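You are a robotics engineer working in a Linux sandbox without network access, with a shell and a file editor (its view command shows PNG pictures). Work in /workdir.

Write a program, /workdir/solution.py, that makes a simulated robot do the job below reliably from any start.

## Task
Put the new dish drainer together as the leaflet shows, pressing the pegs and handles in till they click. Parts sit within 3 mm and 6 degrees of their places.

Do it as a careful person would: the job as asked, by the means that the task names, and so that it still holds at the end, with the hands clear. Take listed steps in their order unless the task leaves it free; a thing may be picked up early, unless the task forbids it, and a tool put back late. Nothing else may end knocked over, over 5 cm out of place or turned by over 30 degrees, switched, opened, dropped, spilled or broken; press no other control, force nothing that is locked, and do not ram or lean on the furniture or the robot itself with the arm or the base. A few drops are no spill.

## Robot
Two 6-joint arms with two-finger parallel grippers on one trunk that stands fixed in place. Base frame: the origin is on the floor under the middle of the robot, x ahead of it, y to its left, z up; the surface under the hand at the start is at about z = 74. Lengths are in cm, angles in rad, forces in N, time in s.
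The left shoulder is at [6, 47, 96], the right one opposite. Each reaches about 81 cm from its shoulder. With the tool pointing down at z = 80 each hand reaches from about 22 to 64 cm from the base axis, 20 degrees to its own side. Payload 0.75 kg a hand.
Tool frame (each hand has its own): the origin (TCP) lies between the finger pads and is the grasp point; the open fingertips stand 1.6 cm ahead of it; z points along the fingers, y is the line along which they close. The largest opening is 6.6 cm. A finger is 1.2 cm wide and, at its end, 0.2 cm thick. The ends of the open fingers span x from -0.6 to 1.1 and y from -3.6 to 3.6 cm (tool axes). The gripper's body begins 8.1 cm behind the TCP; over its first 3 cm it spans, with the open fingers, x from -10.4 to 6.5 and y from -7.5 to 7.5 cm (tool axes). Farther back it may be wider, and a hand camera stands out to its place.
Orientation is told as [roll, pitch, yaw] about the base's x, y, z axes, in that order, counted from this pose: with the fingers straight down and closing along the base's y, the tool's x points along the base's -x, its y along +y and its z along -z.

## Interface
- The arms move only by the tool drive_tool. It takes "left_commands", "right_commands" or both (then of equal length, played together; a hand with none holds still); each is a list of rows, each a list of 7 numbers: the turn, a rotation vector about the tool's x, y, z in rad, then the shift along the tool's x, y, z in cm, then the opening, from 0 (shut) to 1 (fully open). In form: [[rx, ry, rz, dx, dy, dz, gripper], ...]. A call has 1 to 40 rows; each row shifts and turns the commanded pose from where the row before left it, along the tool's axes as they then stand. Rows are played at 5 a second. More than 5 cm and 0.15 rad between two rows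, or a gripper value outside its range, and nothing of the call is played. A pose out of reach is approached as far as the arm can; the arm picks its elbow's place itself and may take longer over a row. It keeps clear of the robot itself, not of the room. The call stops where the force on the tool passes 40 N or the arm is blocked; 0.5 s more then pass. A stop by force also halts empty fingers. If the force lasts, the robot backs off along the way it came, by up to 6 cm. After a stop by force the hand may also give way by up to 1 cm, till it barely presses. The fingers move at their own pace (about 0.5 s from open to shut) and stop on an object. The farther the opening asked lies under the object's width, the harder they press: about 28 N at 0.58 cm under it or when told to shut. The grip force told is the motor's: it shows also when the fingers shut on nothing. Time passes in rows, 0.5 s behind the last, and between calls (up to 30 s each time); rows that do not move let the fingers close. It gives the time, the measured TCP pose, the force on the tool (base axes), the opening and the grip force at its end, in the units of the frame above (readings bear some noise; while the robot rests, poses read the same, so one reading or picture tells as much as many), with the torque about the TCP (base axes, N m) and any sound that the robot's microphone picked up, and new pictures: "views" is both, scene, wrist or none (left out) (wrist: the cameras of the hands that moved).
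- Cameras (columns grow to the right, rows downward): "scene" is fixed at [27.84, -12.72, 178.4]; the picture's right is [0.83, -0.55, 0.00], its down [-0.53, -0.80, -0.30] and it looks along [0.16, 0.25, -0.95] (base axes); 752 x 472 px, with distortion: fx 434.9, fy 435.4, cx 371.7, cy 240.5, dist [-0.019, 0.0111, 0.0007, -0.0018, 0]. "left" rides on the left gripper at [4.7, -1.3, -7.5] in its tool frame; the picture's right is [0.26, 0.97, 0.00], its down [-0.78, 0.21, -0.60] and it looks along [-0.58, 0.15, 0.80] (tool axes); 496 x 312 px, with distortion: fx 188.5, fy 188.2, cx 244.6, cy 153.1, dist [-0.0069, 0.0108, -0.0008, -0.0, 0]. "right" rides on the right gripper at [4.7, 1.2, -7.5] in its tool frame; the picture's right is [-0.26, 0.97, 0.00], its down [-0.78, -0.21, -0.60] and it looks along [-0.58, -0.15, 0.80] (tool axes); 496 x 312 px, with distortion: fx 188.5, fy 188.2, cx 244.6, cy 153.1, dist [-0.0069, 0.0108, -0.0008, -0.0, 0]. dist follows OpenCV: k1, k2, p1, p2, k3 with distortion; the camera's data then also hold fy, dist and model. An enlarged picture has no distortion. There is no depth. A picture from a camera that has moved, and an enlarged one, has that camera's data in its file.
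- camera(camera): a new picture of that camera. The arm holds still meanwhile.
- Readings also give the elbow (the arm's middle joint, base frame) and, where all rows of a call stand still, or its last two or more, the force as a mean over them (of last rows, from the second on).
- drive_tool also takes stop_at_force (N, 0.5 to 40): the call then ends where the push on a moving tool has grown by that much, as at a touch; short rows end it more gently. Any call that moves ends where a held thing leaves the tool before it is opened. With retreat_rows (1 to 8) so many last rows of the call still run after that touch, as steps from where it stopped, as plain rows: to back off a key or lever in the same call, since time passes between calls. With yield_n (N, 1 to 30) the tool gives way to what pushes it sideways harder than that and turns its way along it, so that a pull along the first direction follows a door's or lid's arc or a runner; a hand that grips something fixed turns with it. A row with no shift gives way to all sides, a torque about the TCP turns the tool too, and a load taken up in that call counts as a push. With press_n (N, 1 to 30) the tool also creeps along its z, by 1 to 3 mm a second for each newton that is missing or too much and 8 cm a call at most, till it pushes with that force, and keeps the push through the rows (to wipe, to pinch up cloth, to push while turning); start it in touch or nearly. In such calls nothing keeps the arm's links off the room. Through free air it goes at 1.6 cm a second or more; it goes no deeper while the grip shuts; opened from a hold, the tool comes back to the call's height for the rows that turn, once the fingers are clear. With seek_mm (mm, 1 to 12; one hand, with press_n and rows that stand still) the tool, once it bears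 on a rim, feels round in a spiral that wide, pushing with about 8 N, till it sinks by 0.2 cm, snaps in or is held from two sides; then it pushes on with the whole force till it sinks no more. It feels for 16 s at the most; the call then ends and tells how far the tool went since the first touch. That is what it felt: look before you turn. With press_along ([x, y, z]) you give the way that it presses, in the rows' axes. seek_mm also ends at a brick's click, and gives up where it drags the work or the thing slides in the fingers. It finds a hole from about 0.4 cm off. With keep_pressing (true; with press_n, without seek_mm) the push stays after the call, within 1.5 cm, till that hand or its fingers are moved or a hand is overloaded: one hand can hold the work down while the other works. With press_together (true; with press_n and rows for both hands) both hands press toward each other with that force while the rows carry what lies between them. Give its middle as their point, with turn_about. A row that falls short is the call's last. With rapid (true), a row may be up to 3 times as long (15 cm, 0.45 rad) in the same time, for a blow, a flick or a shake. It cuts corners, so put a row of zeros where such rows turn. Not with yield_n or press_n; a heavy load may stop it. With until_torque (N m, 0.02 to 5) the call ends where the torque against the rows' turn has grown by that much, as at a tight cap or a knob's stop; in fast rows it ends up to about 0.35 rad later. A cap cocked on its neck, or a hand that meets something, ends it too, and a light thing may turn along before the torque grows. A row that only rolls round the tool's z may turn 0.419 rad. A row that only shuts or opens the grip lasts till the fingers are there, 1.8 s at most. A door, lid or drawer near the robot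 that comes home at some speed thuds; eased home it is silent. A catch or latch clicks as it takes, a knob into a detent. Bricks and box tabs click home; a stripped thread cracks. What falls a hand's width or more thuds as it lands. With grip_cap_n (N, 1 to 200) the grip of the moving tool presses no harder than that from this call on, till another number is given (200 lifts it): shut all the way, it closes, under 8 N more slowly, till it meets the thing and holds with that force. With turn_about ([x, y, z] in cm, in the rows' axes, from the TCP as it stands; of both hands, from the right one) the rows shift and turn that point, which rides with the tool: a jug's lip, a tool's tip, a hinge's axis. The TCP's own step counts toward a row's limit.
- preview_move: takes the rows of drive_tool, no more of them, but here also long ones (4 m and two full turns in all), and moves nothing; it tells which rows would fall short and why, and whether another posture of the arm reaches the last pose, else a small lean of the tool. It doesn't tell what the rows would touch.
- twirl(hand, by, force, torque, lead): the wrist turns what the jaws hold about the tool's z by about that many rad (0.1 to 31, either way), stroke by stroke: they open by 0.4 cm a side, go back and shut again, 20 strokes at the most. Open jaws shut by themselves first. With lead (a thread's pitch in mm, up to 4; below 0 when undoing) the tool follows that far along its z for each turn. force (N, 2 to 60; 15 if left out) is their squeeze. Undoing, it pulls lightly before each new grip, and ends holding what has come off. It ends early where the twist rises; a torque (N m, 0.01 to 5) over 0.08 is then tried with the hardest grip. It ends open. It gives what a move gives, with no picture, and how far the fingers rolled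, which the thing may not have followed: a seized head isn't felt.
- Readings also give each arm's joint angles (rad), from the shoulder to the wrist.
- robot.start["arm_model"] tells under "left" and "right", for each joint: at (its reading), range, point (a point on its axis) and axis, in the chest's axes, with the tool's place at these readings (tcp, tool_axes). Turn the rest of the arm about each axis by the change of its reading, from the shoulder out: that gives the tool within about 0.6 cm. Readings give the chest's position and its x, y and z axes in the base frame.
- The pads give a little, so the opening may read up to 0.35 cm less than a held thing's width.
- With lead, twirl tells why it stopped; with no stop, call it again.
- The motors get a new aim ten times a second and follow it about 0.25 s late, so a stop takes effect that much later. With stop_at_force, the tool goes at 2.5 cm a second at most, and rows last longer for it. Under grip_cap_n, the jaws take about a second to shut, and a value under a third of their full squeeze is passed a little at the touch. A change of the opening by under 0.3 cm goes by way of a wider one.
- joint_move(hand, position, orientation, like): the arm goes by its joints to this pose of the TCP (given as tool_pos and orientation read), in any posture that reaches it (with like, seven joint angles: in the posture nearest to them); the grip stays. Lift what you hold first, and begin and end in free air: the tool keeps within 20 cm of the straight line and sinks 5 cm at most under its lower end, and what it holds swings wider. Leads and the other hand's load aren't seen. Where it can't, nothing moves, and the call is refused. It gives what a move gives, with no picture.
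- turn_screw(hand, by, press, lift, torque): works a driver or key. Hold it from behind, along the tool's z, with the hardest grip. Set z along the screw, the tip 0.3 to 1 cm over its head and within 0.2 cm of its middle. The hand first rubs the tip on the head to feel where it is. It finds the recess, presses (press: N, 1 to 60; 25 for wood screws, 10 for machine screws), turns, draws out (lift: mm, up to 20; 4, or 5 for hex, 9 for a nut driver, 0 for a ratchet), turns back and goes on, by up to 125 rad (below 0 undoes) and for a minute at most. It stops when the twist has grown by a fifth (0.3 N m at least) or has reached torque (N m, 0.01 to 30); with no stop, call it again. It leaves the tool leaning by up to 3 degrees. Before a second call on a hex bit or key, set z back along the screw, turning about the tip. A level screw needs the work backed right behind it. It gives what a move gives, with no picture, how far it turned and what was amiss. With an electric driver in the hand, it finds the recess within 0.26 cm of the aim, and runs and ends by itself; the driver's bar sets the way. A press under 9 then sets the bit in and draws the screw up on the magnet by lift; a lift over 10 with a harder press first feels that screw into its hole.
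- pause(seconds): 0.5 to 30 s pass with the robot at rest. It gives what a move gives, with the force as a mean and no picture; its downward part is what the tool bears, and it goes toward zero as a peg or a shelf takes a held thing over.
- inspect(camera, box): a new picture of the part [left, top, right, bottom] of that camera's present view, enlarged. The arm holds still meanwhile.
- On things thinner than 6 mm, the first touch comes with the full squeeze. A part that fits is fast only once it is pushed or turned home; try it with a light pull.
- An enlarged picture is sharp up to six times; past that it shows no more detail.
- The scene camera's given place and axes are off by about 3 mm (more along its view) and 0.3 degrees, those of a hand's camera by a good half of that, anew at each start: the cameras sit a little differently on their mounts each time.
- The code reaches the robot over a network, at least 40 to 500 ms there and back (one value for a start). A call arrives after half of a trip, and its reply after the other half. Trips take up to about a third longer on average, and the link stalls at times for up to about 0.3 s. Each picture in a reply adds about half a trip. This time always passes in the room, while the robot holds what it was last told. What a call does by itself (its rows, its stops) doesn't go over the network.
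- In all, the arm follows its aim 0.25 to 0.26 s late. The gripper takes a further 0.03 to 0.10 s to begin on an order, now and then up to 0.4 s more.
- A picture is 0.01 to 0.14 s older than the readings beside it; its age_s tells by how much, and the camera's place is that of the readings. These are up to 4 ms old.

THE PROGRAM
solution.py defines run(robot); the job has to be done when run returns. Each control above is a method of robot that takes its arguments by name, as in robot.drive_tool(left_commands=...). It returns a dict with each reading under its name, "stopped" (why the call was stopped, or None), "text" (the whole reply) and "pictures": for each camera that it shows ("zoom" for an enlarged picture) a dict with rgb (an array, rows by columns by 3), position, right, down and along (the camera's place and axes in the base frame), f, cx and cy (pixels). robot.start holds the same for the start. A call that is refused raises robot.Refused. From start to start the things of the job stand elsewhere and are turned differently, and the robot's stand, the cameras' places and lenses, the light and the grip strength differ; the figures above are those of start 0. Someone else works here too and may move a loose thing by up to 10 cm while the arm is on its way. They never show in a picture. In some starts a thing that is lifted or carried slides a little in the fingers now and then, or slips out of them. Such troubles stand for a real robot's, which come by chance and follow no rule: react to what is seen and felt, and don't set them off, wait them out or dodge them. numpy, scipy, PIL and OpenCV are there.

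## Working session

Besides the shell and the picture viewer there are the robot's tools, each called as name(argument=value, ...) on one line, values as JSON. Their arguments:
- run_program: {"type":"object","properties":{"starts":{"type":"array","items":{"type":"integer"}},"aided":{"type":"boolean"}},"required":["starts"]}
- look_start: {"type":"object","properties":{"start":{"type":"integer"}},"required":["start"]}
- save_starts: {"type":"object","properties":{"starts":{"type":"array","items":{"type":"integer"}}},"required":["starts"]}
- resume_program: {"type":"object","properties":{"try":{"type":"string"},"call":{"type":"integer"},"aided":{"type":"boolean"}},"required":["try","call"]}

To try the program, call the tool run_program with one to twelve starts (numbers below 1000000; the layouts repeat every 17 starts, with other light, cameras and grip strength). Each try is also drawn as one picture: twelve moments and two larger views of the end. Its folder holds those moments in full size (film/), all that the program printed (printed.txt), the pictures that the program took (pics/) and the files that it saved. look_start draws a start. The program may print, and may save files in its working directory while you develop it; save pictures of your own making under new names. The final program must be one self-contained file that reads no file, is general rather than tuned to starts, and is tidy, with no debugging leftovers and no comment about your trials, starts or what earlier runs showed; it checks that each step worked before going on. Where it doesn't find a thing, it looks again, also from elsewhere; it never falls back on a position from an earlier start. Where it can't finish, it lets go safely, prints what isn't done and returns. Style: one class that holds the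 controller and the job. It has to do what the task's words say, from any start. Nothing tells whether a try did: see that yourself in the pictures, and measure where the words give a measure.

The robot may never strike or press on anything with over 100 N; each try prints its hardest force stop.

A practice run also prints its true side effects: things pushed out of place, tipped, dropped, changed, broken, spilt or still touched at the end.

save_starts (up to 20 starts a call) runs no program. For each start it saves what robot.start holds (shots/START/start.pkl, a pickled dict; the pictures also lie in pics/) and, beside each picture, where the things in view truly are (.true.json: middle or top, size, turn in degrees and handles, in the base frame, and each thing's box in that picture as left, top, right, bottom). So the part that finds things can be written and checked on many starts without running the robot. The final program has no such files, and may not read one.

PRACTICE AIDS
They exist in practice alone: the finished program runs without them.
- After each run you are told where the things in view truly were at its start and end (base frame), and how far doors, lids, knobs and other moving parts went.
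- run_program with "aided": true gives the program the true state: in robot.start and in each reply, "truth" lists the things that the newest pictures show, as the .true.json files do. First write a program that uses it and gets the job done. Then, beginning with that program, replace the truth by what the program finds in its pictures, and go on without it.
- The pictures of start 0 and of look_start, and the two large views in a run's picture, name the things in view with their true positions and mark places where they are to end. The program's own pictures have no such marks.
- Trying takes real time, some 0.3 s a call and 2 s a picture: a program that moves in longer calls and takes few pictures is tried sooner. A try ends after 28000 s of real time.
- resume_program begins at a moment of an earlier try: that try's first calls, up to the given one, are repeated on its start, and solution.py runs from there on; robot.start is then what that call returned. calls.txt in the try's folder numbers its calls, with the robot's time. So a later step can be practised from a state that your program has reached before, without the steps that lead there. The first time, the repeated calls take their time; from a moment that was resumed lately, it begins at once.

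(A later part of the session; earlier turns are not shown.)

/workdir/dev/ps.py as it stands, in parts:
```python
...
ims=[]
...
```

```bash
cd /workdir; sed -n 1130,1204p solution.py; sed -n 1220,1354p solution.py; sed -n 1369,1399p solution.py; sed -n 1530,1644p solution.py
```

```text
LOOKOUTS = [(24, 44), (24, 16), (40, 30)]
# How far a view may correct the hand's pose (shift, turn): after a long way, after a short one, and to rule out a near miss.
ROUGHLY_KNOWN = [1.0, 1.0, 0.15, 0.05, 0.05, 0.06]
NEARLY_KNOWN = [0.08, 0.08, 0.04, 0.004, 0.004, 0.006]
FAIRLY_KNOWN = [0.25, 0.25, 0.25, 0.012, 0.012, 0.02]
# The ways in which a held part may lie (along it, across it, up): how far it may be off, and the steps to try.
GRIPPED = [0.12, 0.12, 0.1, 0.03, 0.015, 0.015], np.zeros((1, 6))
CAUGHT = [0.2, 0.2, 0.2, 0.06, 0.06, 0.06], np.zeros((1, 6))
SLIDING = [0.01, 0.12, 0.5, 0.04, 0.004, 0.008], grid([0], [0], np.arange(-1.9, 0.5, 0.1), span(0.06, 0.03), [0], [0])
SWINGING = [0.01, 0.12, 0.03, 0.06, 0.12, 0.008], grid([0], [0], [0], span(0.12, 0.03), span(0.24, 0.02), [0])
# The same for a part that has been let go in its socket.
LEANING = [0.1, 0.1, 0.1, 0.06, 0.06, 0.03], grid([0], [0], [0], span(0.08, 0.02), span(0.08, 0.02), [0])
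RAISED = [0.5, 0.5, 0.6, 0.08, 0.08, 0.03], grid(span(0.4, 0.4), [0], [0.3, 0.6, 1.2], span(0.12, 0.06), span(0.12, 0.06), [0])
# The same for a fallen part (across the line of sight, along it): as the scene camera has placed it, and as a hand's camera has.
GLIMPSED = [0.3, 0.3, 1.5, 0.3, 0.3, 0.06], grid(span(0.4, 0.4), span(0.4, 0.4), np.arange(-1.5, 3, 0.3), span(0.3, 0.15), span(0.3, 0.15), [0])
SIGHTED = [0.5, 0.5, 0.5, 0.08, 0.08, 0.08], grid(span(1.5, 0.15), span(1.5, 0.15), span(1, 0.5), [0], [0], span(0.1, 0.05))
# Where a part's foot is slid over the rim of its socket: first across the part, then round a spiral.
SEARCH = [(0, 0), (0, 0.22), (0, -0.22)] + [((0.22 + 0.018 * k) * math.sin(k), -(0.22 + 0.018 * k) * math.cos(k)) for k in range(1, 16)]
# How many of these points are tried. A handle would swing in the fingers, so it is lifted and set down anew instead.
FEELS = dict(tall=3, low=3, cup=len(SEARCH), handle=1, peg=len(SEARCH))
# Where there is no other room to turn the base, it may push a tray this far from where that first stood.
NUDGE = 2.4
# So often a part that stands askew is taken hold of again, and one that has fallen is picked up.
REPAIRS, RESCUES = 4, 10
NAMES = dict(tall="tall hoop", low="low hoop", cup="cup", handle="handle", peg="peg", base="base", hoop_tray="hoops' tray", peg_tray="pegs' tray")


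def new_part(kind, host, at):
    """What is kept track of for a part."""
    return SimpleNamespace(
        kind=kind, home=(host, at),
        host=host, at=at,                     # the dish or hand that has it (None: the table) and its pose there
        astray=False, spots=[],               # whether it has fallen and is in no proper place yet; where it was put down since
        seat=None, goal=None,                 # its seat, and its pose there on the base
        clicked=False, sure=False,            # whether its catch has taken, and whether it was seen to sit right
        hand=None, grasp=None, usual=True,    # the last grasp, and whether that is fit to seat it
        source=None, gripped=None,            # where it was taken up, and how it first lay in the fingers
        touched=False,                        # whether it has met anything since
        misses=0, unseen=0, rounds=0, repairs=0, rescues=0, tried={hand: np.zeros(len(PINCHES[kind][1])) for hand in SHOULDER})


class DrainerJob:
    """Puts the drainer together. A step that does not work out raises RuntimeError."""

    def __init__(self, robot):
        self.robot, self.state = robot, robot.start
        self.arms = {}
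        for hand in SHOULDER:
            read = self.read(hand)
            mount = inverse(read) @ make_view(robot.start["pictures"][hand]).T
            self.arms[hand] = SimpleNamespace(aim=read, opening=FULL_OPENING, sag=np.zeros(6), skew=np.zeros(6), parked=False, told_mount=mount, mount=mount)
        self.dishes, self.tray_homes = {}, {}
        self.edge = self.open_ground = self.bare_table = self.backdrop = None
        self.parts = [new_part(kind, tray, flat(x, y, FLOOR_Z)) for tray in HOLDERS for kind, x, y in HOLDERS[tray]]
        self.parts += [new_part("cup", None, None) for _ in range(2)]
        self.troubles = self.drags = 0

    @property
    def filled(self):
        return [part.seat for part in self.parts if part.host == "base"]

    # ------------------------------------------------------------ moving

    def read(self, hand):
        return tool_pose(self.state[hand + "_tool_pos"], self.state[hand + "_orientation"])

    def skewed(self, hand, T, sign=1):
        """From poses as the motors read them to the true ones, or back."""
        turn = flat(0, 0, 0, bearing(hand, T.reshape(-1, 4, 4).mean(0)))[:3, :3]
        return moved(T, sign * (self.arms[hand].skew.reshape(2, 3) @ turn.T).ravel())

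    def tool(self, hand):
        return self.skewed(hand, self.read(hand))

    def effort(self, hand, tools, lift, margin=0.0):
    def drive(self, hand, aims):
        """Plays the aims with the hand's present opening."""
        arm = self.arms[hand]
        aims = [pose_of(hand, joints_of(hand, T)) for T in aims]
        rows = rows_through([arm.aim, *aims], arm.opening)
        for first in range(0, len(rows), 40):
            self.state = self.listen(self.robot.drive_tool(**{hand + "_commands": rows[first:first + 40]}, views="none"))
            if self.state["stopped"]:
                arm.aim = self.read(hand)
                raise RuntimeError(f"the {hand} arm was stopped: {self.state['stopped']}")
            if "out of reach" in self.state["text"]:
                arm.aim = self.resting_aim(hand)
                raise RuntimeError(f"the {hand} arm fell short")
        arm.aim = aims[-1]

    def track(self, hand, targets, pace, load=0.0):
        """Aims that take the tool on straight lines through true poses, leading each joint by its play, and the last joint angles."""
        arm = self.arms[hand]
        corners = [self.read(hand)] + [self.skewed(hand, T, -1) for T in targets]
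        q, side, aims = joints_of(hand, corners[0]), np.zeros(6), []
        for A, B in zip(corners, corners[1:]):
            for T in line(hand, A, B, pace):
                goal = joints_of(hand, T)
                turning = np.abs(goal - q) > 0.0008
                side, q = np.where(turning, np.sign(goal - q), side), np.where(turning, goal, q)
                aims.append(pose_of(hand, goal - arm.sag + load + play(goal) * side))
        return aims, goal

    def go(self, hand, *targets, pace=3.5, learn=0.0):
        """Through the poses. After a way through free air, this share of what is missing is put down to the joints' sag."""
        arm = self.arms[hand]
        aims, goal = self.track(hand, targets, pace)
        self.drive(hand, aims + aims[-1:] * 2 + [pose_of(hand, goal - arm.sag)])
        arm.sag += learn * np.clip(joints_of(hand, self.read(hand)) - goal, -0.02, 0.02)

    def settle(self, hand, target, point=(0, 0, 0), within=0.2):
        """Brings this point of the tool right over its place, unless something holds it up. Each joint comes from the side that a way down would take."""
        arm = self.arms[hand]
        sag, height = arm.sag.copy(), math.inf
        for gain in (0.8, 0.5, 0.4, 0.3):
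            aims, goal = self.track(hand, [target], 1.2)
            lead = play(goal) * np.where(joints_of(hand, lifted(pose_of(hand, goal), -1)) - goal > -0.0008, 1, -1)
            back, forth, middle = (pose_of(hand, goal - arm.sag + share * lead) for share in (-1.1, 1, 0))
            self.drive(hand, aims[:-1] + [back] * 3 + [forth] * 3 + [middle])
            arm.sag += gain * np.clip(joints_of(hand, self.read(hand)) - goal, -0.02, 0.02)
            miss = carry(self.tool(hand), point) - carry(target, point)
            if miss[2] > max(0.6, height - 0.2):
                arm.sag = sag
                break
            if math.hypot(*miss[:2]) < within and abs(miss[2]) < 0.3:
                break
            height = miss[2]

    def bear(self, hand, force, over):
        """Slides the tool, level, to over that pose while it bears down with this force; tells how far it sank."""
        height = self.tool(hand)[2, 3]
        target = lifted(over, height - over[2, 3])
        q = joints_of(hand, self.skewed(hand, target, -1))
        torque = joint_rates(hand, q)[2] * -force / 100
        slide, _ = self.track(hand, [target], 0.15, torque / STIFFNESS)
        down = pose_of(hand, q - self.arms[hand].sag + play(q) * np.clip(torque / 0.2, -1, 1) + torque / STIFFNESS)
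        self.drive(hand, slide + slide[-1:] + [down] * 3)
        return height - self.tool(hand)[2, 3]

    def lower(self, hand, over, least):
        """Lets the tool sink over that pose under a light push, till it rests on something or is down to this height."""
        for _ in range(8):
            if self.tool(hand)[2, 3] < least or self.bear(hand, 4, over) < 0.08:
                break
        self.relax(hand)

    def resting_aim(self, hand):
        return pose_of(hand, joints_of(hand, self.read(hand)) - self.arms[hand].sag)

    def relax(self, hand):
        self.drive(hand, [self.resting_aim(hand)] * 3)

    def set_opening(self, hand, opening):
        self.arms[hand].opening = opening
        self.drive(hand, [self.arms[hand].aim] * 3)
        return self.state[hand + "_opening"]

    def aloft(self, hand, T):
        """The pose over T in which the hand and what it holds are over everything."""
        part = self.held(hand)
        return lifted(T, max(HOVER_Z - T[2, 3], TABLE_Z + FLOOR_Z + CARRY - lowest(part.kind, T @ part.at) if part else -99))

    def rise(self, hand):
        """Straight up, gently at first."""
        T = self.tool(hand)
        way = self.aloft(hand, T)[2, 3] - T[2, 3]
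        if way > 0.5:
            first, _ = self.track(hand, [lifted(T, min(way, 2.4))], 0.6)
            rest, goal = self.track(hand, [lifted(T, way)], 1.6)
            self.drive(hand, first + rest[1:] + rest[-1:] + [pose_of(hand, goal - self.arms[hand].sag)])

    def gate(self, hand, x, y, z):
        """A pose on the hand's own side, with the wrist unturned."""
        place = x, math.copysign(y, SHOULDER[hand][1]), z
        return tool_pose(place, (0, 0, bearing(hand, pose(place))))

    def park(self, hand):
        """Takes the hand out of the scene camera's view and the other hand's way."""
        if not self.arms[hand].parked:
            self.rise(hand)
            self.go(hand, lifted(self.tool(hand), 1.5), self.gate(hand, 27, 26, 103), self.gate(hand, 12, 19, 102), self.gate(hand, -2, 21, 100))
            self.arms[hand].parked = True

    def travel(self, hand, T):
        """Over everything to a pose that is itself high enough."""
        arm = self.arms[hand]
        for other in SHOULDER.keys() - {hand}:
            self.park(other)
        self.rise(hand)
        gates = [self.gate(hand, 12, 19, 102), self.gate(hand, 27, 26, 103)] if arm.parked else [lifted(self.tool(hand), 1.5)]
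        arm.parked = False
        self.go(hand, *gates, lifted(T, 2.0), T, learn=0.7)

    # ------------------------------------------------------------ seeing

    def held(self, hand):
        return next((part for part in self.parts if part.host == hand), None)

    def place_of(self, part):
        if part.host in SHOULDER:
            return self.tool(part.host) @ part.at
        return self.dishes[part.host] @ part.at if part.host else part.at

    def standing(self, *but):
        """The parts (kind, pose) that stand on the table or in a dish."""
        return [(p.kind, self.place_of(p)) for p in self.parts if p.host not in SHOULDER and p.at is not None and not any(p is q for q in but)]

    def group(self, host):
        return [(host, self.dishes[host], -1)] + [(p.kind, self.place_of(p), 1.15) for p in self.parts if p.host == host]

    def find_mount(self, hand):
        """Finds where the hand's camera truly sits from where it sees the open fingers."""
        arm, view = self.arms[hand], self.look(hand)
        view.T = arm.told_mount
        steps = grid(span(0.5, 0.1), span(0.5, 0.1), span(0.7, 0.1), [0], [0], [0])
        E, score = register(view, [("fingers", np.eye(4), -9)], (), pose(view.T[:3, 3]), [0.2, 0.2, 0.3, 0.003, 0.003, 0.003], steps, 2)
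        if score > 0.55:
            arm.mount = inverse(E) @ view.T

    def wrist_view(self, hand, box=WRIST_BOX):
        """A view of the hand's camera, in which a held part has been located."""
        arm, part, opening = self.arms[hand], self.held(hand), self.state[hand + "_opening"]
        view = self.look(hand, box)
        view.read = view.T @ inverse(arm.told_mount)
        view.tool = self.skewed(hand, view.read)
        view.T = view.tool @ arm.mount
        if part:
            self.check_grip(hand)
            view.fingers = arm.mount, opening
            self.locate_held(view, part)
            view.fingers = None
            view.hidden |= grown(silhouette(view, part.kind, view.tool @ part.at), 2)
        hide_fingers(view, view.tool, opening)
        return view

    def look_out(self, hand, frame):
        """Holds the empty hand wide open at the origin of this level frame."""
        self.rise(hand)
        self.arms[hand].opening = FULL_OPENING
        self.travel(hand, frame @ TOOL_DOWN)

    def locate_held(self, view, part):
        """Finds how the part lies in the fingers.

        The first view, taken before it is lifted, shows how it was gripped. From there it may slide
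        down on its way; and once it has touched something, it may have swung about the pads.
        """
        P = view.tool @ (part.at if part.gripped is None else part.gripped)
        frame, along = view.tool @ pose(PINCH), unit(np.cross(view.tool[:3, 1], P[:3, 2]))
        frame[:3, :3] = np.column_stack([along, np.cross(P[:3, 2], along), P[:3, 2]])
        ways = [CAUGHT if part.astray else GRIPPED] if part.gripped is None else [SLIDING, SWINGING][: 1 + part.touched]
        things, fits = [(part.kind, P, TABLE_Z + MOUTH_Z - P[2, 3] - 0.3)], []
        for spread, steps in ways:
            steps = steps[steps[:, 2] > GRIP[part.kind][0] - TALL[part.kind] - 1]
            fits.append(register(view, things, (), frame, spread, steps_in(frame, steps), 3))
        E, score = max(fits, key=lambda fit: fit[1])
        if score > 0.3:
            part.at = inverse(view.tool) @ E @ P
        if part.gripped is None or part.touched:
            part.gripped = part.at
        part.unseen = 0 if score > 0.2 else part.unseen + 1
        if part.unseen > 1 and part.usual and not part.clicked:
            part.usual = False
            raise RuntimeError(f"it cannot be seen how the {NAMES[part.kind]} lies in the fingers")

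    def orient(self, hand, view, things, wide):
        """Finds how the hand truly stands from where its view shows these things; tells whether they were seen there."""
        told, best = (view.tool, view.T), -1
        turns = grid(span(0.14, 0.014), span(0.14, 0.014), span(0.12, 0.03))
        first = (ROUGHLY_KNOWN, np.hstack([np.cross(turns, view.tool[:3, 3] - view.T[:3, 3]), turns]), 4) if wide else (NEARLY_KNOWN,)
        for search in (first, (FAIRLY_KNOWN, np.random.default_rng(0).normal(size=(5000, 6)) * FAIRLY_KNOWN, 3)):
            E, score = register(view, things, (), pose(view.tool[:3, 3]), *search)
            if score > best + 0.05:
                view.tool, view.T, best = inverse(E) @ view.tool, inverse(E) @ view.T, score
            if best > 0.72:
                break
        skew = step_between(view.read, view.tool).reshape(2, 3) @ flat(0, 0, 0, bearing(hand, view.read))[:3, :3]
        if best < (0.45 if wide and not self.troubles else 0.33) or np.linalg.norm(skew[0]) > 3.5 or np.linalg.norm(skew[1]) > 0.28:
            view.tool, view.T = told
            return False
        self.arms[hand].skew = skew.ravel()
        return True

    def sight(self, hand, things, wide=False):
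        """A view of the hand's camera, by which the hand has been set right against these things."""
        view = self.wrist_view(hand)
        if not self.orient(hand, view, things, wide):
            raise RuntimeError(f"the {NAMES[things[0][0]]} is not where it was")
        return view

    # ------------------------------------------------------------ handling

    def lose(self, part):
        """Notes that a part is no longer where it was, unless its catch holds it."""
        part.misses, part.sure = 0, False
        if part.clicked:
            part.host, part.at, part.astray = "base", part.goal, False
        else:
            part.host, part.at, part.astray = None, None if part.host in SHOULDER else self.place_of(part), True

    def check_grip(self, hand):
        part = self.held(hand)
        if part and self.state[hand + "_opening"] < GRIP[part.kind][1] / 2:
            self.lose(part)
            raise RuntimeError(f"the {NAMES[part.kind]} has slipped out of the fingers")

    def hover(self, hand, T, things):
        """Brings the empty hand high over T and sets it right by the sight of these things; gives that pose."""
        high = self.aloft(hand, T)
        self.travel(hand, high)
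        self.sight(hand, things, wide=True)
        return high

    def come_over(self, hand, T, things, opening, height):
        """Brings the open hand to this height over T by the sight of these things; gives the last view."""
        self.rise(hand)
        self.arms[hand].opening = opening
        self.go(hand, self.hover(hand, T, things), lifted(T, height), pace=1.6, learn=0.5)
        return self.sight(hand, things)

    def gape(self, part, host):
        return GRIP[part.kind][3 if host == "base" else 2]

    def grasp(self, hand, part, G):
        """Shuts the hand on the part, with the tool at G in the part's frame."""
        kind, P, opening = part.kind, self.place_of(part), self.gape(part, part.host)
        clear = TALL[kind] - GRIP[kind][0] + 1.3
        part.misses += 1
        view = self.come_over(hand, P @ G, self.group(part.host) if part.host else [(kind, P, 0.8)], opening, clear + 1.4)
        if part.host:
            E, score = register(view, [(kind, P, 1.15)], (), P, [0.1, 0.1, 0.02, 0.02, 0.02, 0.02])
            if score < 0.3:
                raise RuntimeError(f"the {NAMES[kind]} is not where it should stand")
            P = E @ P
        self.settle(hand, lifted(P @ G, clear + 0.8), within=0.3)
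        self.settle(hand, P @ G)
        part.usual = True
        self.shut_on(hand, part, P, G)

    def shut_on(self, hand, part, P, G):
        """Shuts the fingers on the part that lies at P, and looks how they hold it."""
        at, opening = inverse(self.tool(hand)) @ P, self.arms[hand].opening
        try:
            width = self.set_opening(hand, 0)
            if abs(width - GRIP[part.kind][1]) > 0.4:
                raise RuntimeError(f"the fingers missed the {NAMES[part.kind]}")
        except RuntimeError:
            self.set_opening(hand, opening)
            raise
        at[1, 3] -= carry(at @ G, PINCH)[1]
        if part.host != "base":
            part.source, part.goal, part.rounds = P, None, 0
        part.host, part.hand, part.at, part.grasp = hand, hand, at, G
        part.gripped, part.touched, part.misses, part.unseen = None, False, 0, 0
        self.wrist_view(hand, None if part.astray else WRIST_BOX)
```

```bash
cd /workdir; cat dev/ps.py | head -60; sed -n 465,565p runs/041_start140/calls.txt | tr '\n' ';'; ls shots | head -40 | tr '\n' ' '
cat > dev/sheet2.py <<'E'
import sys,glob,cv2,numpy as np
d,a,b=sys.argv[1],int(sys.argv[2]),int(sys.argv[3]); ims=[]
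for f in sorted(glob.glob(d+'/pics/*_zoom.png')):
    n=int(f.split('/')[-1][:3])
    if a<=n<=b:
        im=cv2.resize(cv2.imread(f),(240,180)); cv2.putText(im,str(n),(3,16),0,.6,(0,255,255),2); ims.append(im)
while len(ims)%7: ims.append(ims[0]*0)
cv2.imwrite('sheet2.png',np.vstack([np.hstack(ims[i:i+7]) for i in range(0,len(ims),7)]))
E
python dev/sheet2.py runs/041_start140 255 470
```

```text
import sys,cv2,numpy as np,glob
d,cols,sc=sys.argv[1],int(sys.argv[2]),float(sys.argv[3])
ims=[]
for n in sys.argv[4:]:
    im=cv2.imread(glob.glob('%s/pics/%03d_*.png'%(d,int(n)))[0]); im=cv2.resize(im,(int(496*sc),int(312*sc)),interpolation=cv2.INTER_AREA); cv2.putText(im,n,(5,20),0,0.6,(0,255,255),2); ims.append(im)
while len(ims)%cols: ims.append(ims[0]*0)
cv2.imwrite('/workdir/a.png',np.vstack([np.hstack(ims[k:k+cols]) for k in range(0,len(ims),cols)]))
465 1085.4 s inspect;466 1089.4 s drive_tool;467 1089.8 s inspect;468 1092.6 s drive_tool;469 1095.0 s drive_tool;470 1097.4 s drive_tool;471 1099.8 s drive_tool;472 1100.1 s inspect;473 1102.8 s drive_tool;474 1103.3 s inspect;475 1106.1 s drive_tool;476 1108.1 s drive_tool;477 1110.3 s drive_tool;478 1110.7 s inspect;479 1113.8 s drive_tool;480 1114.2 s inspect;481 1118.5 s drive_tool;482 1121.1 s drive_tool;483 1123.4 s drive_tool;484 1125.0 s drive_tool;485 1126.5 s drive_tool;486 1129.7 s drive_tool;487 1131.8 s drive_tool;488 1132.3 s inspect;489 1138.5 s drive_tool;490 1144.3 s drive_tool;491 1144.8 s inspect;492 1148.1 s drive_tool;493 1148.5 s inspect;494 1151.4 s drive_tool;495 1154.1 s drive_tool;496 1155.8 s drive_tool;497 1164.7 s drive_tool;498 1172.3 s drive_tool;499 1173.8 s drive_tool;500 1175.8 s drive_tool;501 1179.7 s drive_tool;502 1181.4 s drive_tool;503 1187.2 s drive_tool;504 1187.7 s inspect;505 1196.2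 s drive_tool;506 1196.7 s inspect;507 1199.3 s drive_tool;508 1199.8 s inspect;509 1202.4 s drive_tool;510 1205.0 s drive_tool;511 1206.7 s drive_tool;512 1207.1 s inspect;513 1210.9 s drive_tool;514 1215.3 s drive_tool;515 1215.7 s inspect;516 1219.8 s drive_tool;517 1220.2 s inspect;518 1223.1 s drive_tool;519 1225.5 s drive_tool;520 1227.9 s drive_tool;521 1228.3 s inspect;522 1230.7 s drive_tool;523 1232.6 s drive_tool;524 1233.0 s inspect;525 1236.0 s drive_tool;526 1238.5 s drive_tool;527 1240.6 s drive_tool;528 1242.1 s drive_tool;529 1244.7 s drive_tool;530 1247.8 s drive_tool;531 1250.3 s drive_tool;532 1250.8 s inspect;533 1255.3 s drive_tool;534 1255.7 s inspect;535 1258.0 s drive_tool;536 1258.5 s inspect;537 1261.1 s drive_tool;538 1264.0 s drive_tool;539 1265.8 s drive_tool;540 1266.2 s inspect;541 1269.9 s drive_tool;542 1273.8 s drive_tool;543 1274.2 s inspect;544 1278.7 s drive_tool;545 1279.1 s inspect;546 1281.9 s drive_tool;547 1284.3 s drive_tool;548 1286.6 s drive_tool;549 1288.9 s drive_tool;550 1289.3 s inspect;551 1291.9 s drive_tool;552 1293.9 s drive_tool;553 1296.0 s drive_tool;554 1298.3 s drive_tool;555 1301.0 s drive_tool;556 1303.2 s drive_tool;557 1304.6 s drive_tool;558 1307.2 s drive_tool;559 1310.1 s drive_tool;560 1312.9 s drive_tool;561 1313.3 s inspect;562 1316.8 s drive_tool;563 1317.2 s inspect;564 1319.5 s drive_tool;565 1320.0 s inspect;0 1 10 11 12 13 14 15 16 2 3 4 5 6 7 8 9 
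```

View /workdir/sheet2.png

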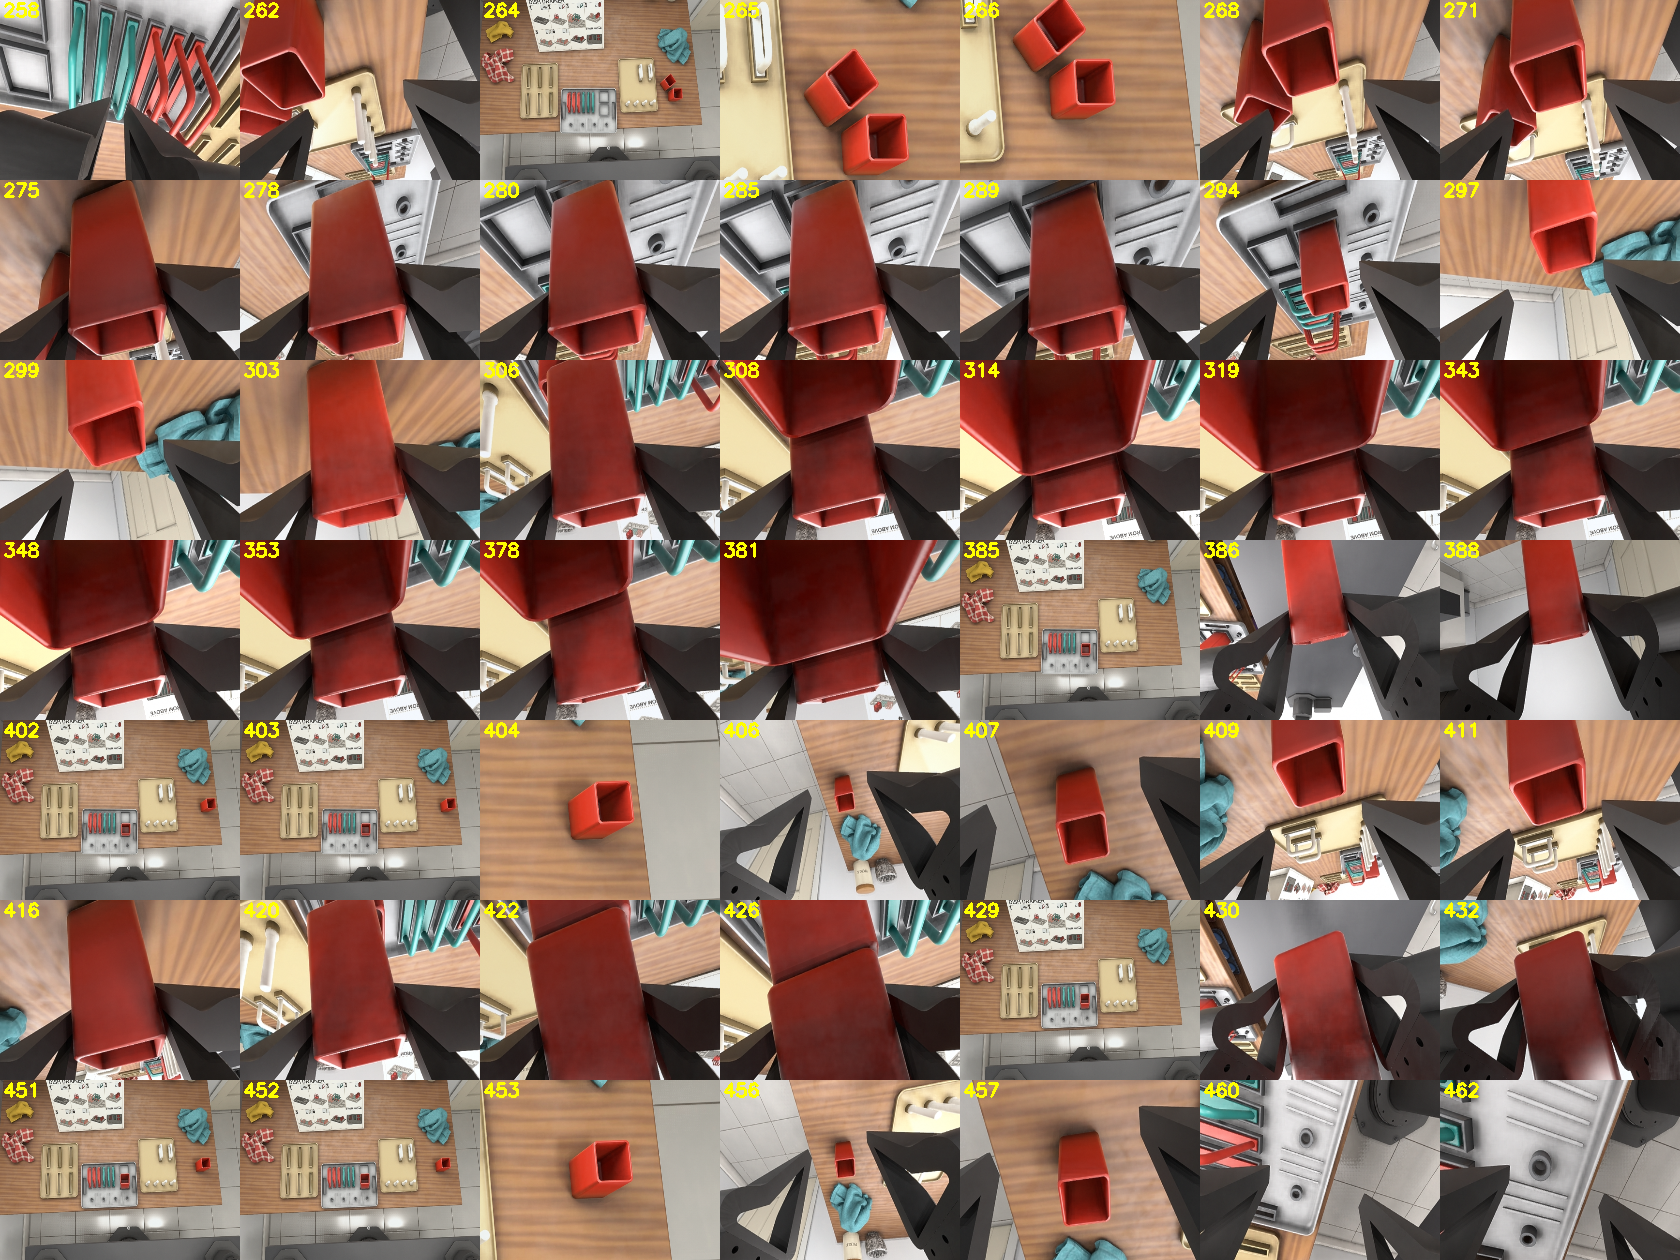

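```bash
cd /workdir; sed -n 528,650p solution.py; sed -n 1645,1715p solution.py; sed -n 1759,1874p solution.py; sed -n 2019,2032p solution.py
```

```text
FULL_OPENING = 6.6
STIFFNESS = np.array([90, 240, 230, 25, 80, 10])  # N m per rad
# The robot keeps this hull of the hand (tool axes) out of its own body, which ends at this x and this z.
HULL = np.vstack([grid([-1.8, 1.8], [-4.2, 4.2], [1.6]), grid([-3, 3], [-6.2, 6.2], [-2.5, -6]), grid([-3, 6.8], [-6.2, 6.2], [-8.3])])
BODY_ENDS = np.array([[18.3], [84.4]])


def wrist_of(hand, T):
    """The wrist's place from the shoulder, for one tool pose or an array of them."""
    return T[..., :3, 3] - HAND * T[..., :3, 2] - SHOULDER[hand]


def joints_of(hand, T):
    """Joint angles (first axis) that give the tool this pose, with the elbow up; the arm is stretched where it is too far."""
    x, y, z = np.moveaxis(wrist_of(hand, T), -1, 0)
    far = np.minimum(np.sqrt(x * x + y * y + z * z), STRETCHED)
    bend = np.arccos((far ** 2 - UPPER_ARM ** 2 - FOREARM ** 2) / (2 * UPPER_ARM * FOREARM))
    waist = np.arctan2(y, x)
    lift = np.arctan2(np.hypot(x, y), z) - np.arctan2(FOREARM * np.sin(bend), UPPER_ARM + FOREARM * np.cos(bend))
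    c, s, down, out = (a[..., None] for a in (np.cos(waist), np.sin(waist), np.cos(lift + bend), np.sin(lift + bend)))
    ahead, aside = c * T[..., 0, :3] + s * T[..., 1, :3], c * T[..., 1, :3] - s * T[..., 0, :3]
    under, along = down * ahead - out * T[..., 2, :3], out * ahead + down * T[..., 2, :3]
    return np.array([waist, lift, bend, np.arctan2(aside[..., 2], under[..., 2]), np.arccos(np.clip(along[..., 2], -1, 1)),
                     np.arctan2(along[..., 1], -along[..., 0])])


def strain(hand, T, margin=0.0):
    """A cost that is below 1 where the arm reaches the pose with room to spare."""
    q = joints_of(hand, T)
    far = np.linalg.norm(wrist_of(hand, T), axis=-1) + margin
    shares = [(far - 54) / 5, (30 - far) / 4, (q[1] - 1.27) / 0.07, (abs(q[3]) - 0.9) / 0.5, (0.8 - q[4]) / 0.4, (q[4] - 1.85) / 0.25,
              (abs(q[5]) - 2.3) / 0.5]
    return np.max(shares, axis=0).clip(0) ** 4


def body_gap(T):
    """How far the hand stays from the robot's body, for one tool pose or an array of them."""
    return (T[..., ::2, :3] @ HULL.T + T[..., ::2, 3:] - BODY_ENDS).max(-2).min(-1)


def pose_of(hand, q):
    """The tool's pose at these joint angles."""
    return (flat(*SHOULDER[hand], q[0]) @ pose(turn=(0, q[1], 0)) @ pose((0, 0, UPPER_ARM), (0, q[2], 0))
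            @ flat(0, 0, FOREARM, q[3]) @ pose(turn=(0, q[4], 0)) @ flat(0, 0, HAND, q[5]))


def joint_rates(hand, q):
    """The tool's step (rows) for a turn of each joint (columns)."""
    T = pose_of(hand, q)
    return np.column_stack([step_between(T, pose_of(hand, q + nudge)) for nudge in np.eye(6) * 1e-5]) / 1e-5


def play(q):
    """How far each joint's aim must lead before the joint follows, in rad. The shoulder's grows with its load."""
    out = UPPER_ARM * math.sin(q[1]) + FOREARM * math.sin(q[1] + q[2])
    return np.array([0.003, 0.00026 * max(out, 25), 0.006, 0.004, 0.0035, 0.0035])


def tool_pose(place, orientation):
    T = pose(place)
    T[:3, :3] = Rotation.from_euler("xyz", orientation).as_matrix()
    return T @ TOOL_DOWN


def bearing(hand, T):
    x, y, _ = T[:3, 3] - SHOULDER[hand]
    return math.atan2(y, x)


def line(hand, A, B, pace):
    """Poses from A (left out) straight to B, turning the way that the wrist can."""
    ends = []
    for T in (A, B):
        angles = Rotation.from_matrix((T @ TOOL_DOWN)[:3, :3]).as_euler("xyz")
        angles[2] = bearing(hand, T) + wrap(angles[2] - bearing(hand, T))
        ends.append(np.r_[T[:3, 3], angles])
    way = ends[1] - ends[0]
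    count = max(1, math.ceil(np.linalg.norm(way[:3]) / pace), math.ceil(np.linalg.norm(way[3:]) / (0.03 * pace)))
    return [tool_pose(*np.split(ends[0] + way * k / count, 2)) for k in range(1, count + 1)]


def rows_through(aims, opening):
    """The rows of drive_tool that lead from the first aim through the others."""
    rows = []
    for A, B in zip(aims, aims[1:]):
        step = inverse(A) @ B
        count = max(1, math.ceil(np.linalg.norm(step[:3, 3]) / 4.9), math.ceil(np.linalg.norm(turn_of(step)) / 0.145))
        turn, shift = turn_of(step) / count, step[:3, 3] / count
        for k in range(count):
            rows.append([*turn.tolist(), *(shift @ pose(turn=k * turn)[:3, :3]).tolist(), min(1.0, max(0.0, opening / FULL_OPENING))])
    return rows


def hide_arm(view, hand, tool, elbow):
    """Marks the pixels of the scene camera's view that this arm covers."""
    joints = [(SHOULDER[hand] - 12 * UP, 11), (SHOULDER[hand], 5.5), (elbow, 6.8), (carry(tool, -HAND * UP), 5),
              (carry(tool, (-2.5, 0, -11)), 9.5), (tool[:3, 3], 3.5)]
    circle = ring(1, 1, 1, 0.4)[1] @ view.T[:3, :3].T
    for pair in zip(joints, joints[1:]):
        paint_hull(view.hidden, project(view, np.vstack([np.add(centre, radius * circle) for centre, radius in pair]))[0])


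def hand_gaps(points, opening):
    """How far points (tool axes) lie outside the fingers, their roots, their rail, the camera and the gripper's body."""
    x, y, z = np.moveaxis(points, -1, 0)
    out, back, wide = np.abs(y) - opening / 2, 1.6 - z, np.abs(x - 0.25)
    pieces = [(-back, -out, 0.93 * (out - 0.2 - 0.39 * back), 0.95 * (wide - 0.6 - 0.34 * back), wide - 2.7, out - 4.4),
              (z + 4.1, wide - 2.7, -out, out - 4.4),
              (z + 6.5, wide - 3.0, np.abs(y) - 7.5),
              (z + 6.4, np.abs(x - 4.7) - 2.0, np.abs(y) - 3.4),
              (z + 8.1, x - 6.5, -10.4 - x, np.abs(y) - 7.5)]
    return np.array([np.max(piece, axis=0) for piece in pieces])


def clearance(tool, opening, balls):
    """The gap between the hand and the nearest of these balls (centre, radius)."""
    near = balls[np.abs(balls[:, :3] - tool[:3, 3]).max(1) < 18]
    return float((hand_gaps((near[:, :3] - tool[:3, 3]) @ tool[:3, :3], opening) - near[:, 3]).min(initial=9))


# ---------------------------------------------------------------- the table from above

CELL = 0.5
    def aim(self, part, place, height, aside=(0, 0)):
        """The tool's pose that holds the part so high over the place, and so far aside in the place's axes."""
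        return lifted(place @ pose((*aside, 0)), height) @ inverse(part.at)

    def offset(self, part, place):
        """How the part lies off the place, in the place's axes."""
        return step_between(np.eye(4), inverse(place) @ self.place_of(part))

    def seen_offset(self, hand, part, host, place):
        self.sight(hand, self.group(host))
        return self.offset(part, place)

    def insert(self, hand, part, host, place):
        """Brings the held part over the dish's socket at this place, and sets it in."""
        if np.linalg.norm(self.offset(part, place)[:3]) > 2:
            high = self.aim(part, place, CARRY)
            self.travel(hand, lifted(high, 0, -STAND_BACK * high[:2, 2]))
            self.sight(hand, self.group(host), wide=True)
            self.go(hand, self.aim(part, place, CARRY), self.aim(part, place, 3.0), pace=1.5, learn=0.5)
        for attempt in range(8 if FEELS[part.kind] == 1 else 4):
            if self.offset(part, place)[2] < 2:
                self.relax(hand)
                self.go(hand, lifted(self.tool(hand), 2.8 - self.offset(part, place)[2]), pace=0.5)
            middle = 0.6 * np.array(SEARCH[max(0, attempt - 1)]) if FEELS[part.kind] == 1 else np.array([0.2 * wrap(attempt, 3), 0])
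            self.sight(hand, self.group(host))
            for _ in range(2):
                self.settle(hand, self.aim(part, place, 1.75, middle), part.at[:3, 3], 0.12)
                here = self.seen_offset(hand, part, host, place)
                if math.dist(here[:2], middle) < 0.15 and here[2] > 1.4:
                    break
            if self.feel_in(hand, part, host, place, middle):
                return
        raise RuntimeError(f"the {NAMES[part.kind]} does not go in")

    def feel_in(self, hand, part, host, place, middle):
        """Lowers the part and slides it over the socket's rim till it sinks in; tells whether it then stands in the socket."""
        drift, level = np.zeros(2), None
        self.go(hand, self.aim(part, place, 0.8, middle), pace=0.3)
        part.touched = True
        for aside in middle + SEARCH[:FEELS[part.kind]]:
            for _ in range(3):
                sunk = self.bear(hand, 3, self.aim(part, place, 0, aside - drift))
                here = self.offset(part, place)
                if sunk < 0.1 or here[2] < 0.7:
                    break
            if part.kind in ARCHES and not part.clicked:
                here = self.seen_offset(hand, part, host, place)
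            if not part.clicked and math.hypot(*here[:2]) > 1.5:
                return False
            if level is None:
                level = math.inf if part.kind in CLICKING else max(0.8, here[2] - 0.3)
            if part.clicked or here[2] < level or self.one_end_in(part, here):
                if self.press_home(hand, part, host, place, aside):
                    return True
                here = self.offset(part, place)
                level = here[2] - 0.25
            if np.abs(here[3:5]).max() > 0.1 or math.hypot(*here[:2]) > 0.9:
                return False
            drift = np.clip(drift + 0.5 * (here[:2] - aside), -0.3, 0.3)
        return False

    def one_end_in(self, part, here):
        """Whether the bar of a part at this offset dips into the socket with one end, while the other lies on the socket's end."""
        return part.kind in ARCHES and 0.3 < here[2] < 1.1 and 0.04 < abs(here[4]) < 0.2 and here[0] * here[4] < 0

    def rock_in(self, hand, part, place, here):
        """Slides such a part till its low end meets the socket's wall and sets it level there; tells where it then lies."""
        side = np.sign(here[4])
        self.bear(hand, 2, lifted(self.tool(hand), 0, place[:2, 0] * (0.55 * side - here[0])))
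        self.go(hand, self.aim(part, place, 0.3, (0.45 * side, 0)), pace=0.25)
        return 0.2 * side, 0
    def stand(self, hand, part, place):
        """Lowers the held part till it rests at this place."""
        self.travel(hand, self.aloft(hand, self.aim(part, place, 0)))
        if part.astray:
            self.look_round(hand)
        else:
            self.wrist_view(hand)
        self.go(hand, self.aloft(hand, self.aim(part, place, 0)), self.aim(part, place, 2.5), pace=1.5, learn=0.7)
        self.settle(hand, self.aim(part, place, 1.5), part.at[:3, 3], 0.4)
        self.go(hand, self.aim(part, place, 0.3), pace=0.4)
        self.lower(hand, self.aim(part, place, 0), TABLE_Z + 1)

    def put(self, hand, part, host, place):
        """Puts the held part at this place, in a dish or on the table, and lets go of it."""
        if host:
            self.insert(hand, part, host, place)
            self.let_go(hand, part, host, inverse(self.dishes[host]) @ place)
        else:
            self.stand(hand, part, place)
            T = self.place_of(part)
            self.let_go(hand, part, None, moved(place, step_between(place, T) * [1, 1, 0, 0, 0, 1]))

    def let_go(self, hand, part, host, at):
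        """Opens the hand and takes it clear. Fingers that have come from the side go back the same way."""
        self.relax(hand)
        self.set_opening(hand, GRIP[part.kind][1] + 1.2 if part.astray and not host else self.gape(part, host))
        part.host, part.at, part.astray = host, at, part.astray and not host
        if part.astray:
            self.go(hand, self.tool(hand) @ pose((0, 0, -2.5 - GRIP[part.kind][1] / 2)), pace=0.4)
        self.rise(hand)

    def sits(self, hand, part):
        """Looks whether the part that was let go stands in its socket as it should; if not, notes how it stands."""
        place, T = self.dishes["base"] @ part.goal, self.tool(hand)
        self.go(hand, lifted(T, 0, -STAND_BACK * T[:2, 2]), pace=1.6, learn=0.5)
        view, things, top = self.sight(hand, self.group("base")), [(part.kind, place, 1.15)], place @ pose(GRIP[part.kind][0] * UP)
        E, score = register(view, things, (), place, LEANING[0], steps_in(place, LEANING[1]))
        raised, raised_score = register(view, things, (), top, RAISED[0], steps_in(place, RAISED[1]))
        found = (raised if raised_score > score + 0.15 else E) @ place
        part.sure = (max(score, raised_score) > 0.3 and found[2, 3] - place[2, 3] < 0.35 and tilt_of(found) < (0.05 if part.kind == "peg" else 0.07)
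                     and (part.clicked or part.kind not in CLICKING))
        part.at = part.goal if part.sure else inverse(self.dishes["base"]) @ found
        return part.sure

    def grasp_costs(self, hand, part, tools, opening):
        return self.effort(hand, tools, CARRY) + crowding(tools, opening, balls_of(self.standing(part)))

    def choose(self, part, places):
        """The cheapest way to take the part to the place given for each hand: its cost, the hand, the grasp and its style."""
        (poses, styles), options = GRASPS[part.kind], []
        for hand, place in places.items():
            picks = self.grasp_costs(hand, part, self.place_of(part) @ poses, self.gape(part, part.host))
            totals = styles + part.tried[hand][:len(styles)] + picks.min(1) + self.grasp_costs(hand, part, place @ poses, GRIP[part.kind][3]).min(1)
            style = np.argmin(totals)
            options.append((totals[style], hand, poses[style, np.argmin(picks[style])], style))
        return min(options, key=lambda option: option[0])

    def best_turn(self, hand, part, place):
        """The cost of bringing the held part to the place, and the turn of the place that suits the hand best."""
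        places = place @ SYMMETRIES[part.kind]
        costs = self.grasp_costs(hand, part, places @ inverse(part.at), GRIP[part.kind][3])
        return costs.min(), places[np.argmin(costs)]

    def fit(self, seat, part):
        """Fetches this part, or any of the right kind, and seats it."""
        places = dict.fromkeys(SHOULDER, self.dishes["base"] @ seat_pose(seat))
        parts = [part] if part else [p for p in self.parts if p.kind == seat[0] and p.host in HOLDERS]
        cost, hand, G, style, part = min([(*self.choose(p, places), p) for p in parts], key=lambda option: option[0])
        if cost > 12:
            raise RuntimeError(f"the {NAMES[part.kind]} cannot be taken to its seat")
        part.seat = seat
        part.tried[hand][style] += 0.7
        self.grasp(hand, part, G)
        self.deliver(hand, part)

    def proper_places(self, part):
        """The dishes, and the places in them, where the part belongs: its seat, if it has been given one that is still free, and its holder."""
        seats = [("base", seat_pose(part.seat))] if part.seat and part.seat not in self.filled else []
        return [(host, self.dishes[host] @ at) for host, at in seats + [part.home] if host]

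    def deliver(self, hand, part):
        """Seats the held part. Where the seat is out of reach or has failed twice, the part goes back to its holder, or else onto free ground."""
        part.rounds += 1
        for host, place in self.proper_places(part):
            cost, place = self.best_turn(hand, part, place)
            if part.usual and cost < 14 and part.rounds <= (2 if host == "base" else 4):
                part.goal = inverse(self.dishes[host]) @ place if host == "base" else None
                self.put(hand, part, host, place)
                if host == "base":
                    self.troubles = self.drags = 0
                    self.confirm(part)
                return
        self.set_down(hand, part)

    def confirm(self, part):
        """Makes sure that a part on the base sits right. If not, it is pressed home where it stands, or by turns set in anew."""
        hand, place = part.hand, self.dishes["base"] @ part.goal
        while not self.sits(hand, part) and part.repairs < REPAIRS:
            part.repairs += 1
            self.grasp(hand, part, part.grasp)
            high = self.offset(part, place)[2] > 0.35 and not part.clicked
            if (high and part.repairs % 2 == 0) or (not self.press_home(hand, part, "base", place) and high):
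                self.insert(hand, part, "base", place)
            self.let_go(hand, part, "base", part.goal)

    def revisit(self, part):
        """Comes back to a part on the base that is not known to sit right."""
        place = self.dishes["base"] @ part.goal
        part.repairs += 1
        part.hand, part.grasp = self.choose(part, dict.fromkeys(SHOULDER, place))[1:3]
        if self.effort(part.hand, np.array([place @ part.grasp]), CARRY)[0] < 12:
            self.rise(part.hand)
            self.arms[part.hand].opening = self.gape(part, "base")
            self.hover(part.hand, place @ part.grasp, self.group("base"))
            self.confirm(part)

    def set_down(self, hand, part):
        """Puts the held part on free ground, where least is left to do; failing that, where it was taken up."""
        part.astray, part.goal = True, None
        self.rise(hand)
        self.wrist_view(hand, None)
        places, left, _ = self.ways_back(part)
        places = places[:, None] @ SYMMETRIES[part.kind]
        costs = self.handling(hand, part, places @ inverse(part.at)) + np.minimum(left, 40)[:, None]
        place = places[np.unravel_index(np.argmin(costs), costs.shape)] if costs.min() < NEVER else part.source
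        part.spots.append(place[:2, 3])
        self.put(hand, part, None, place)

    # ------------------------------------------------------------ planning
```

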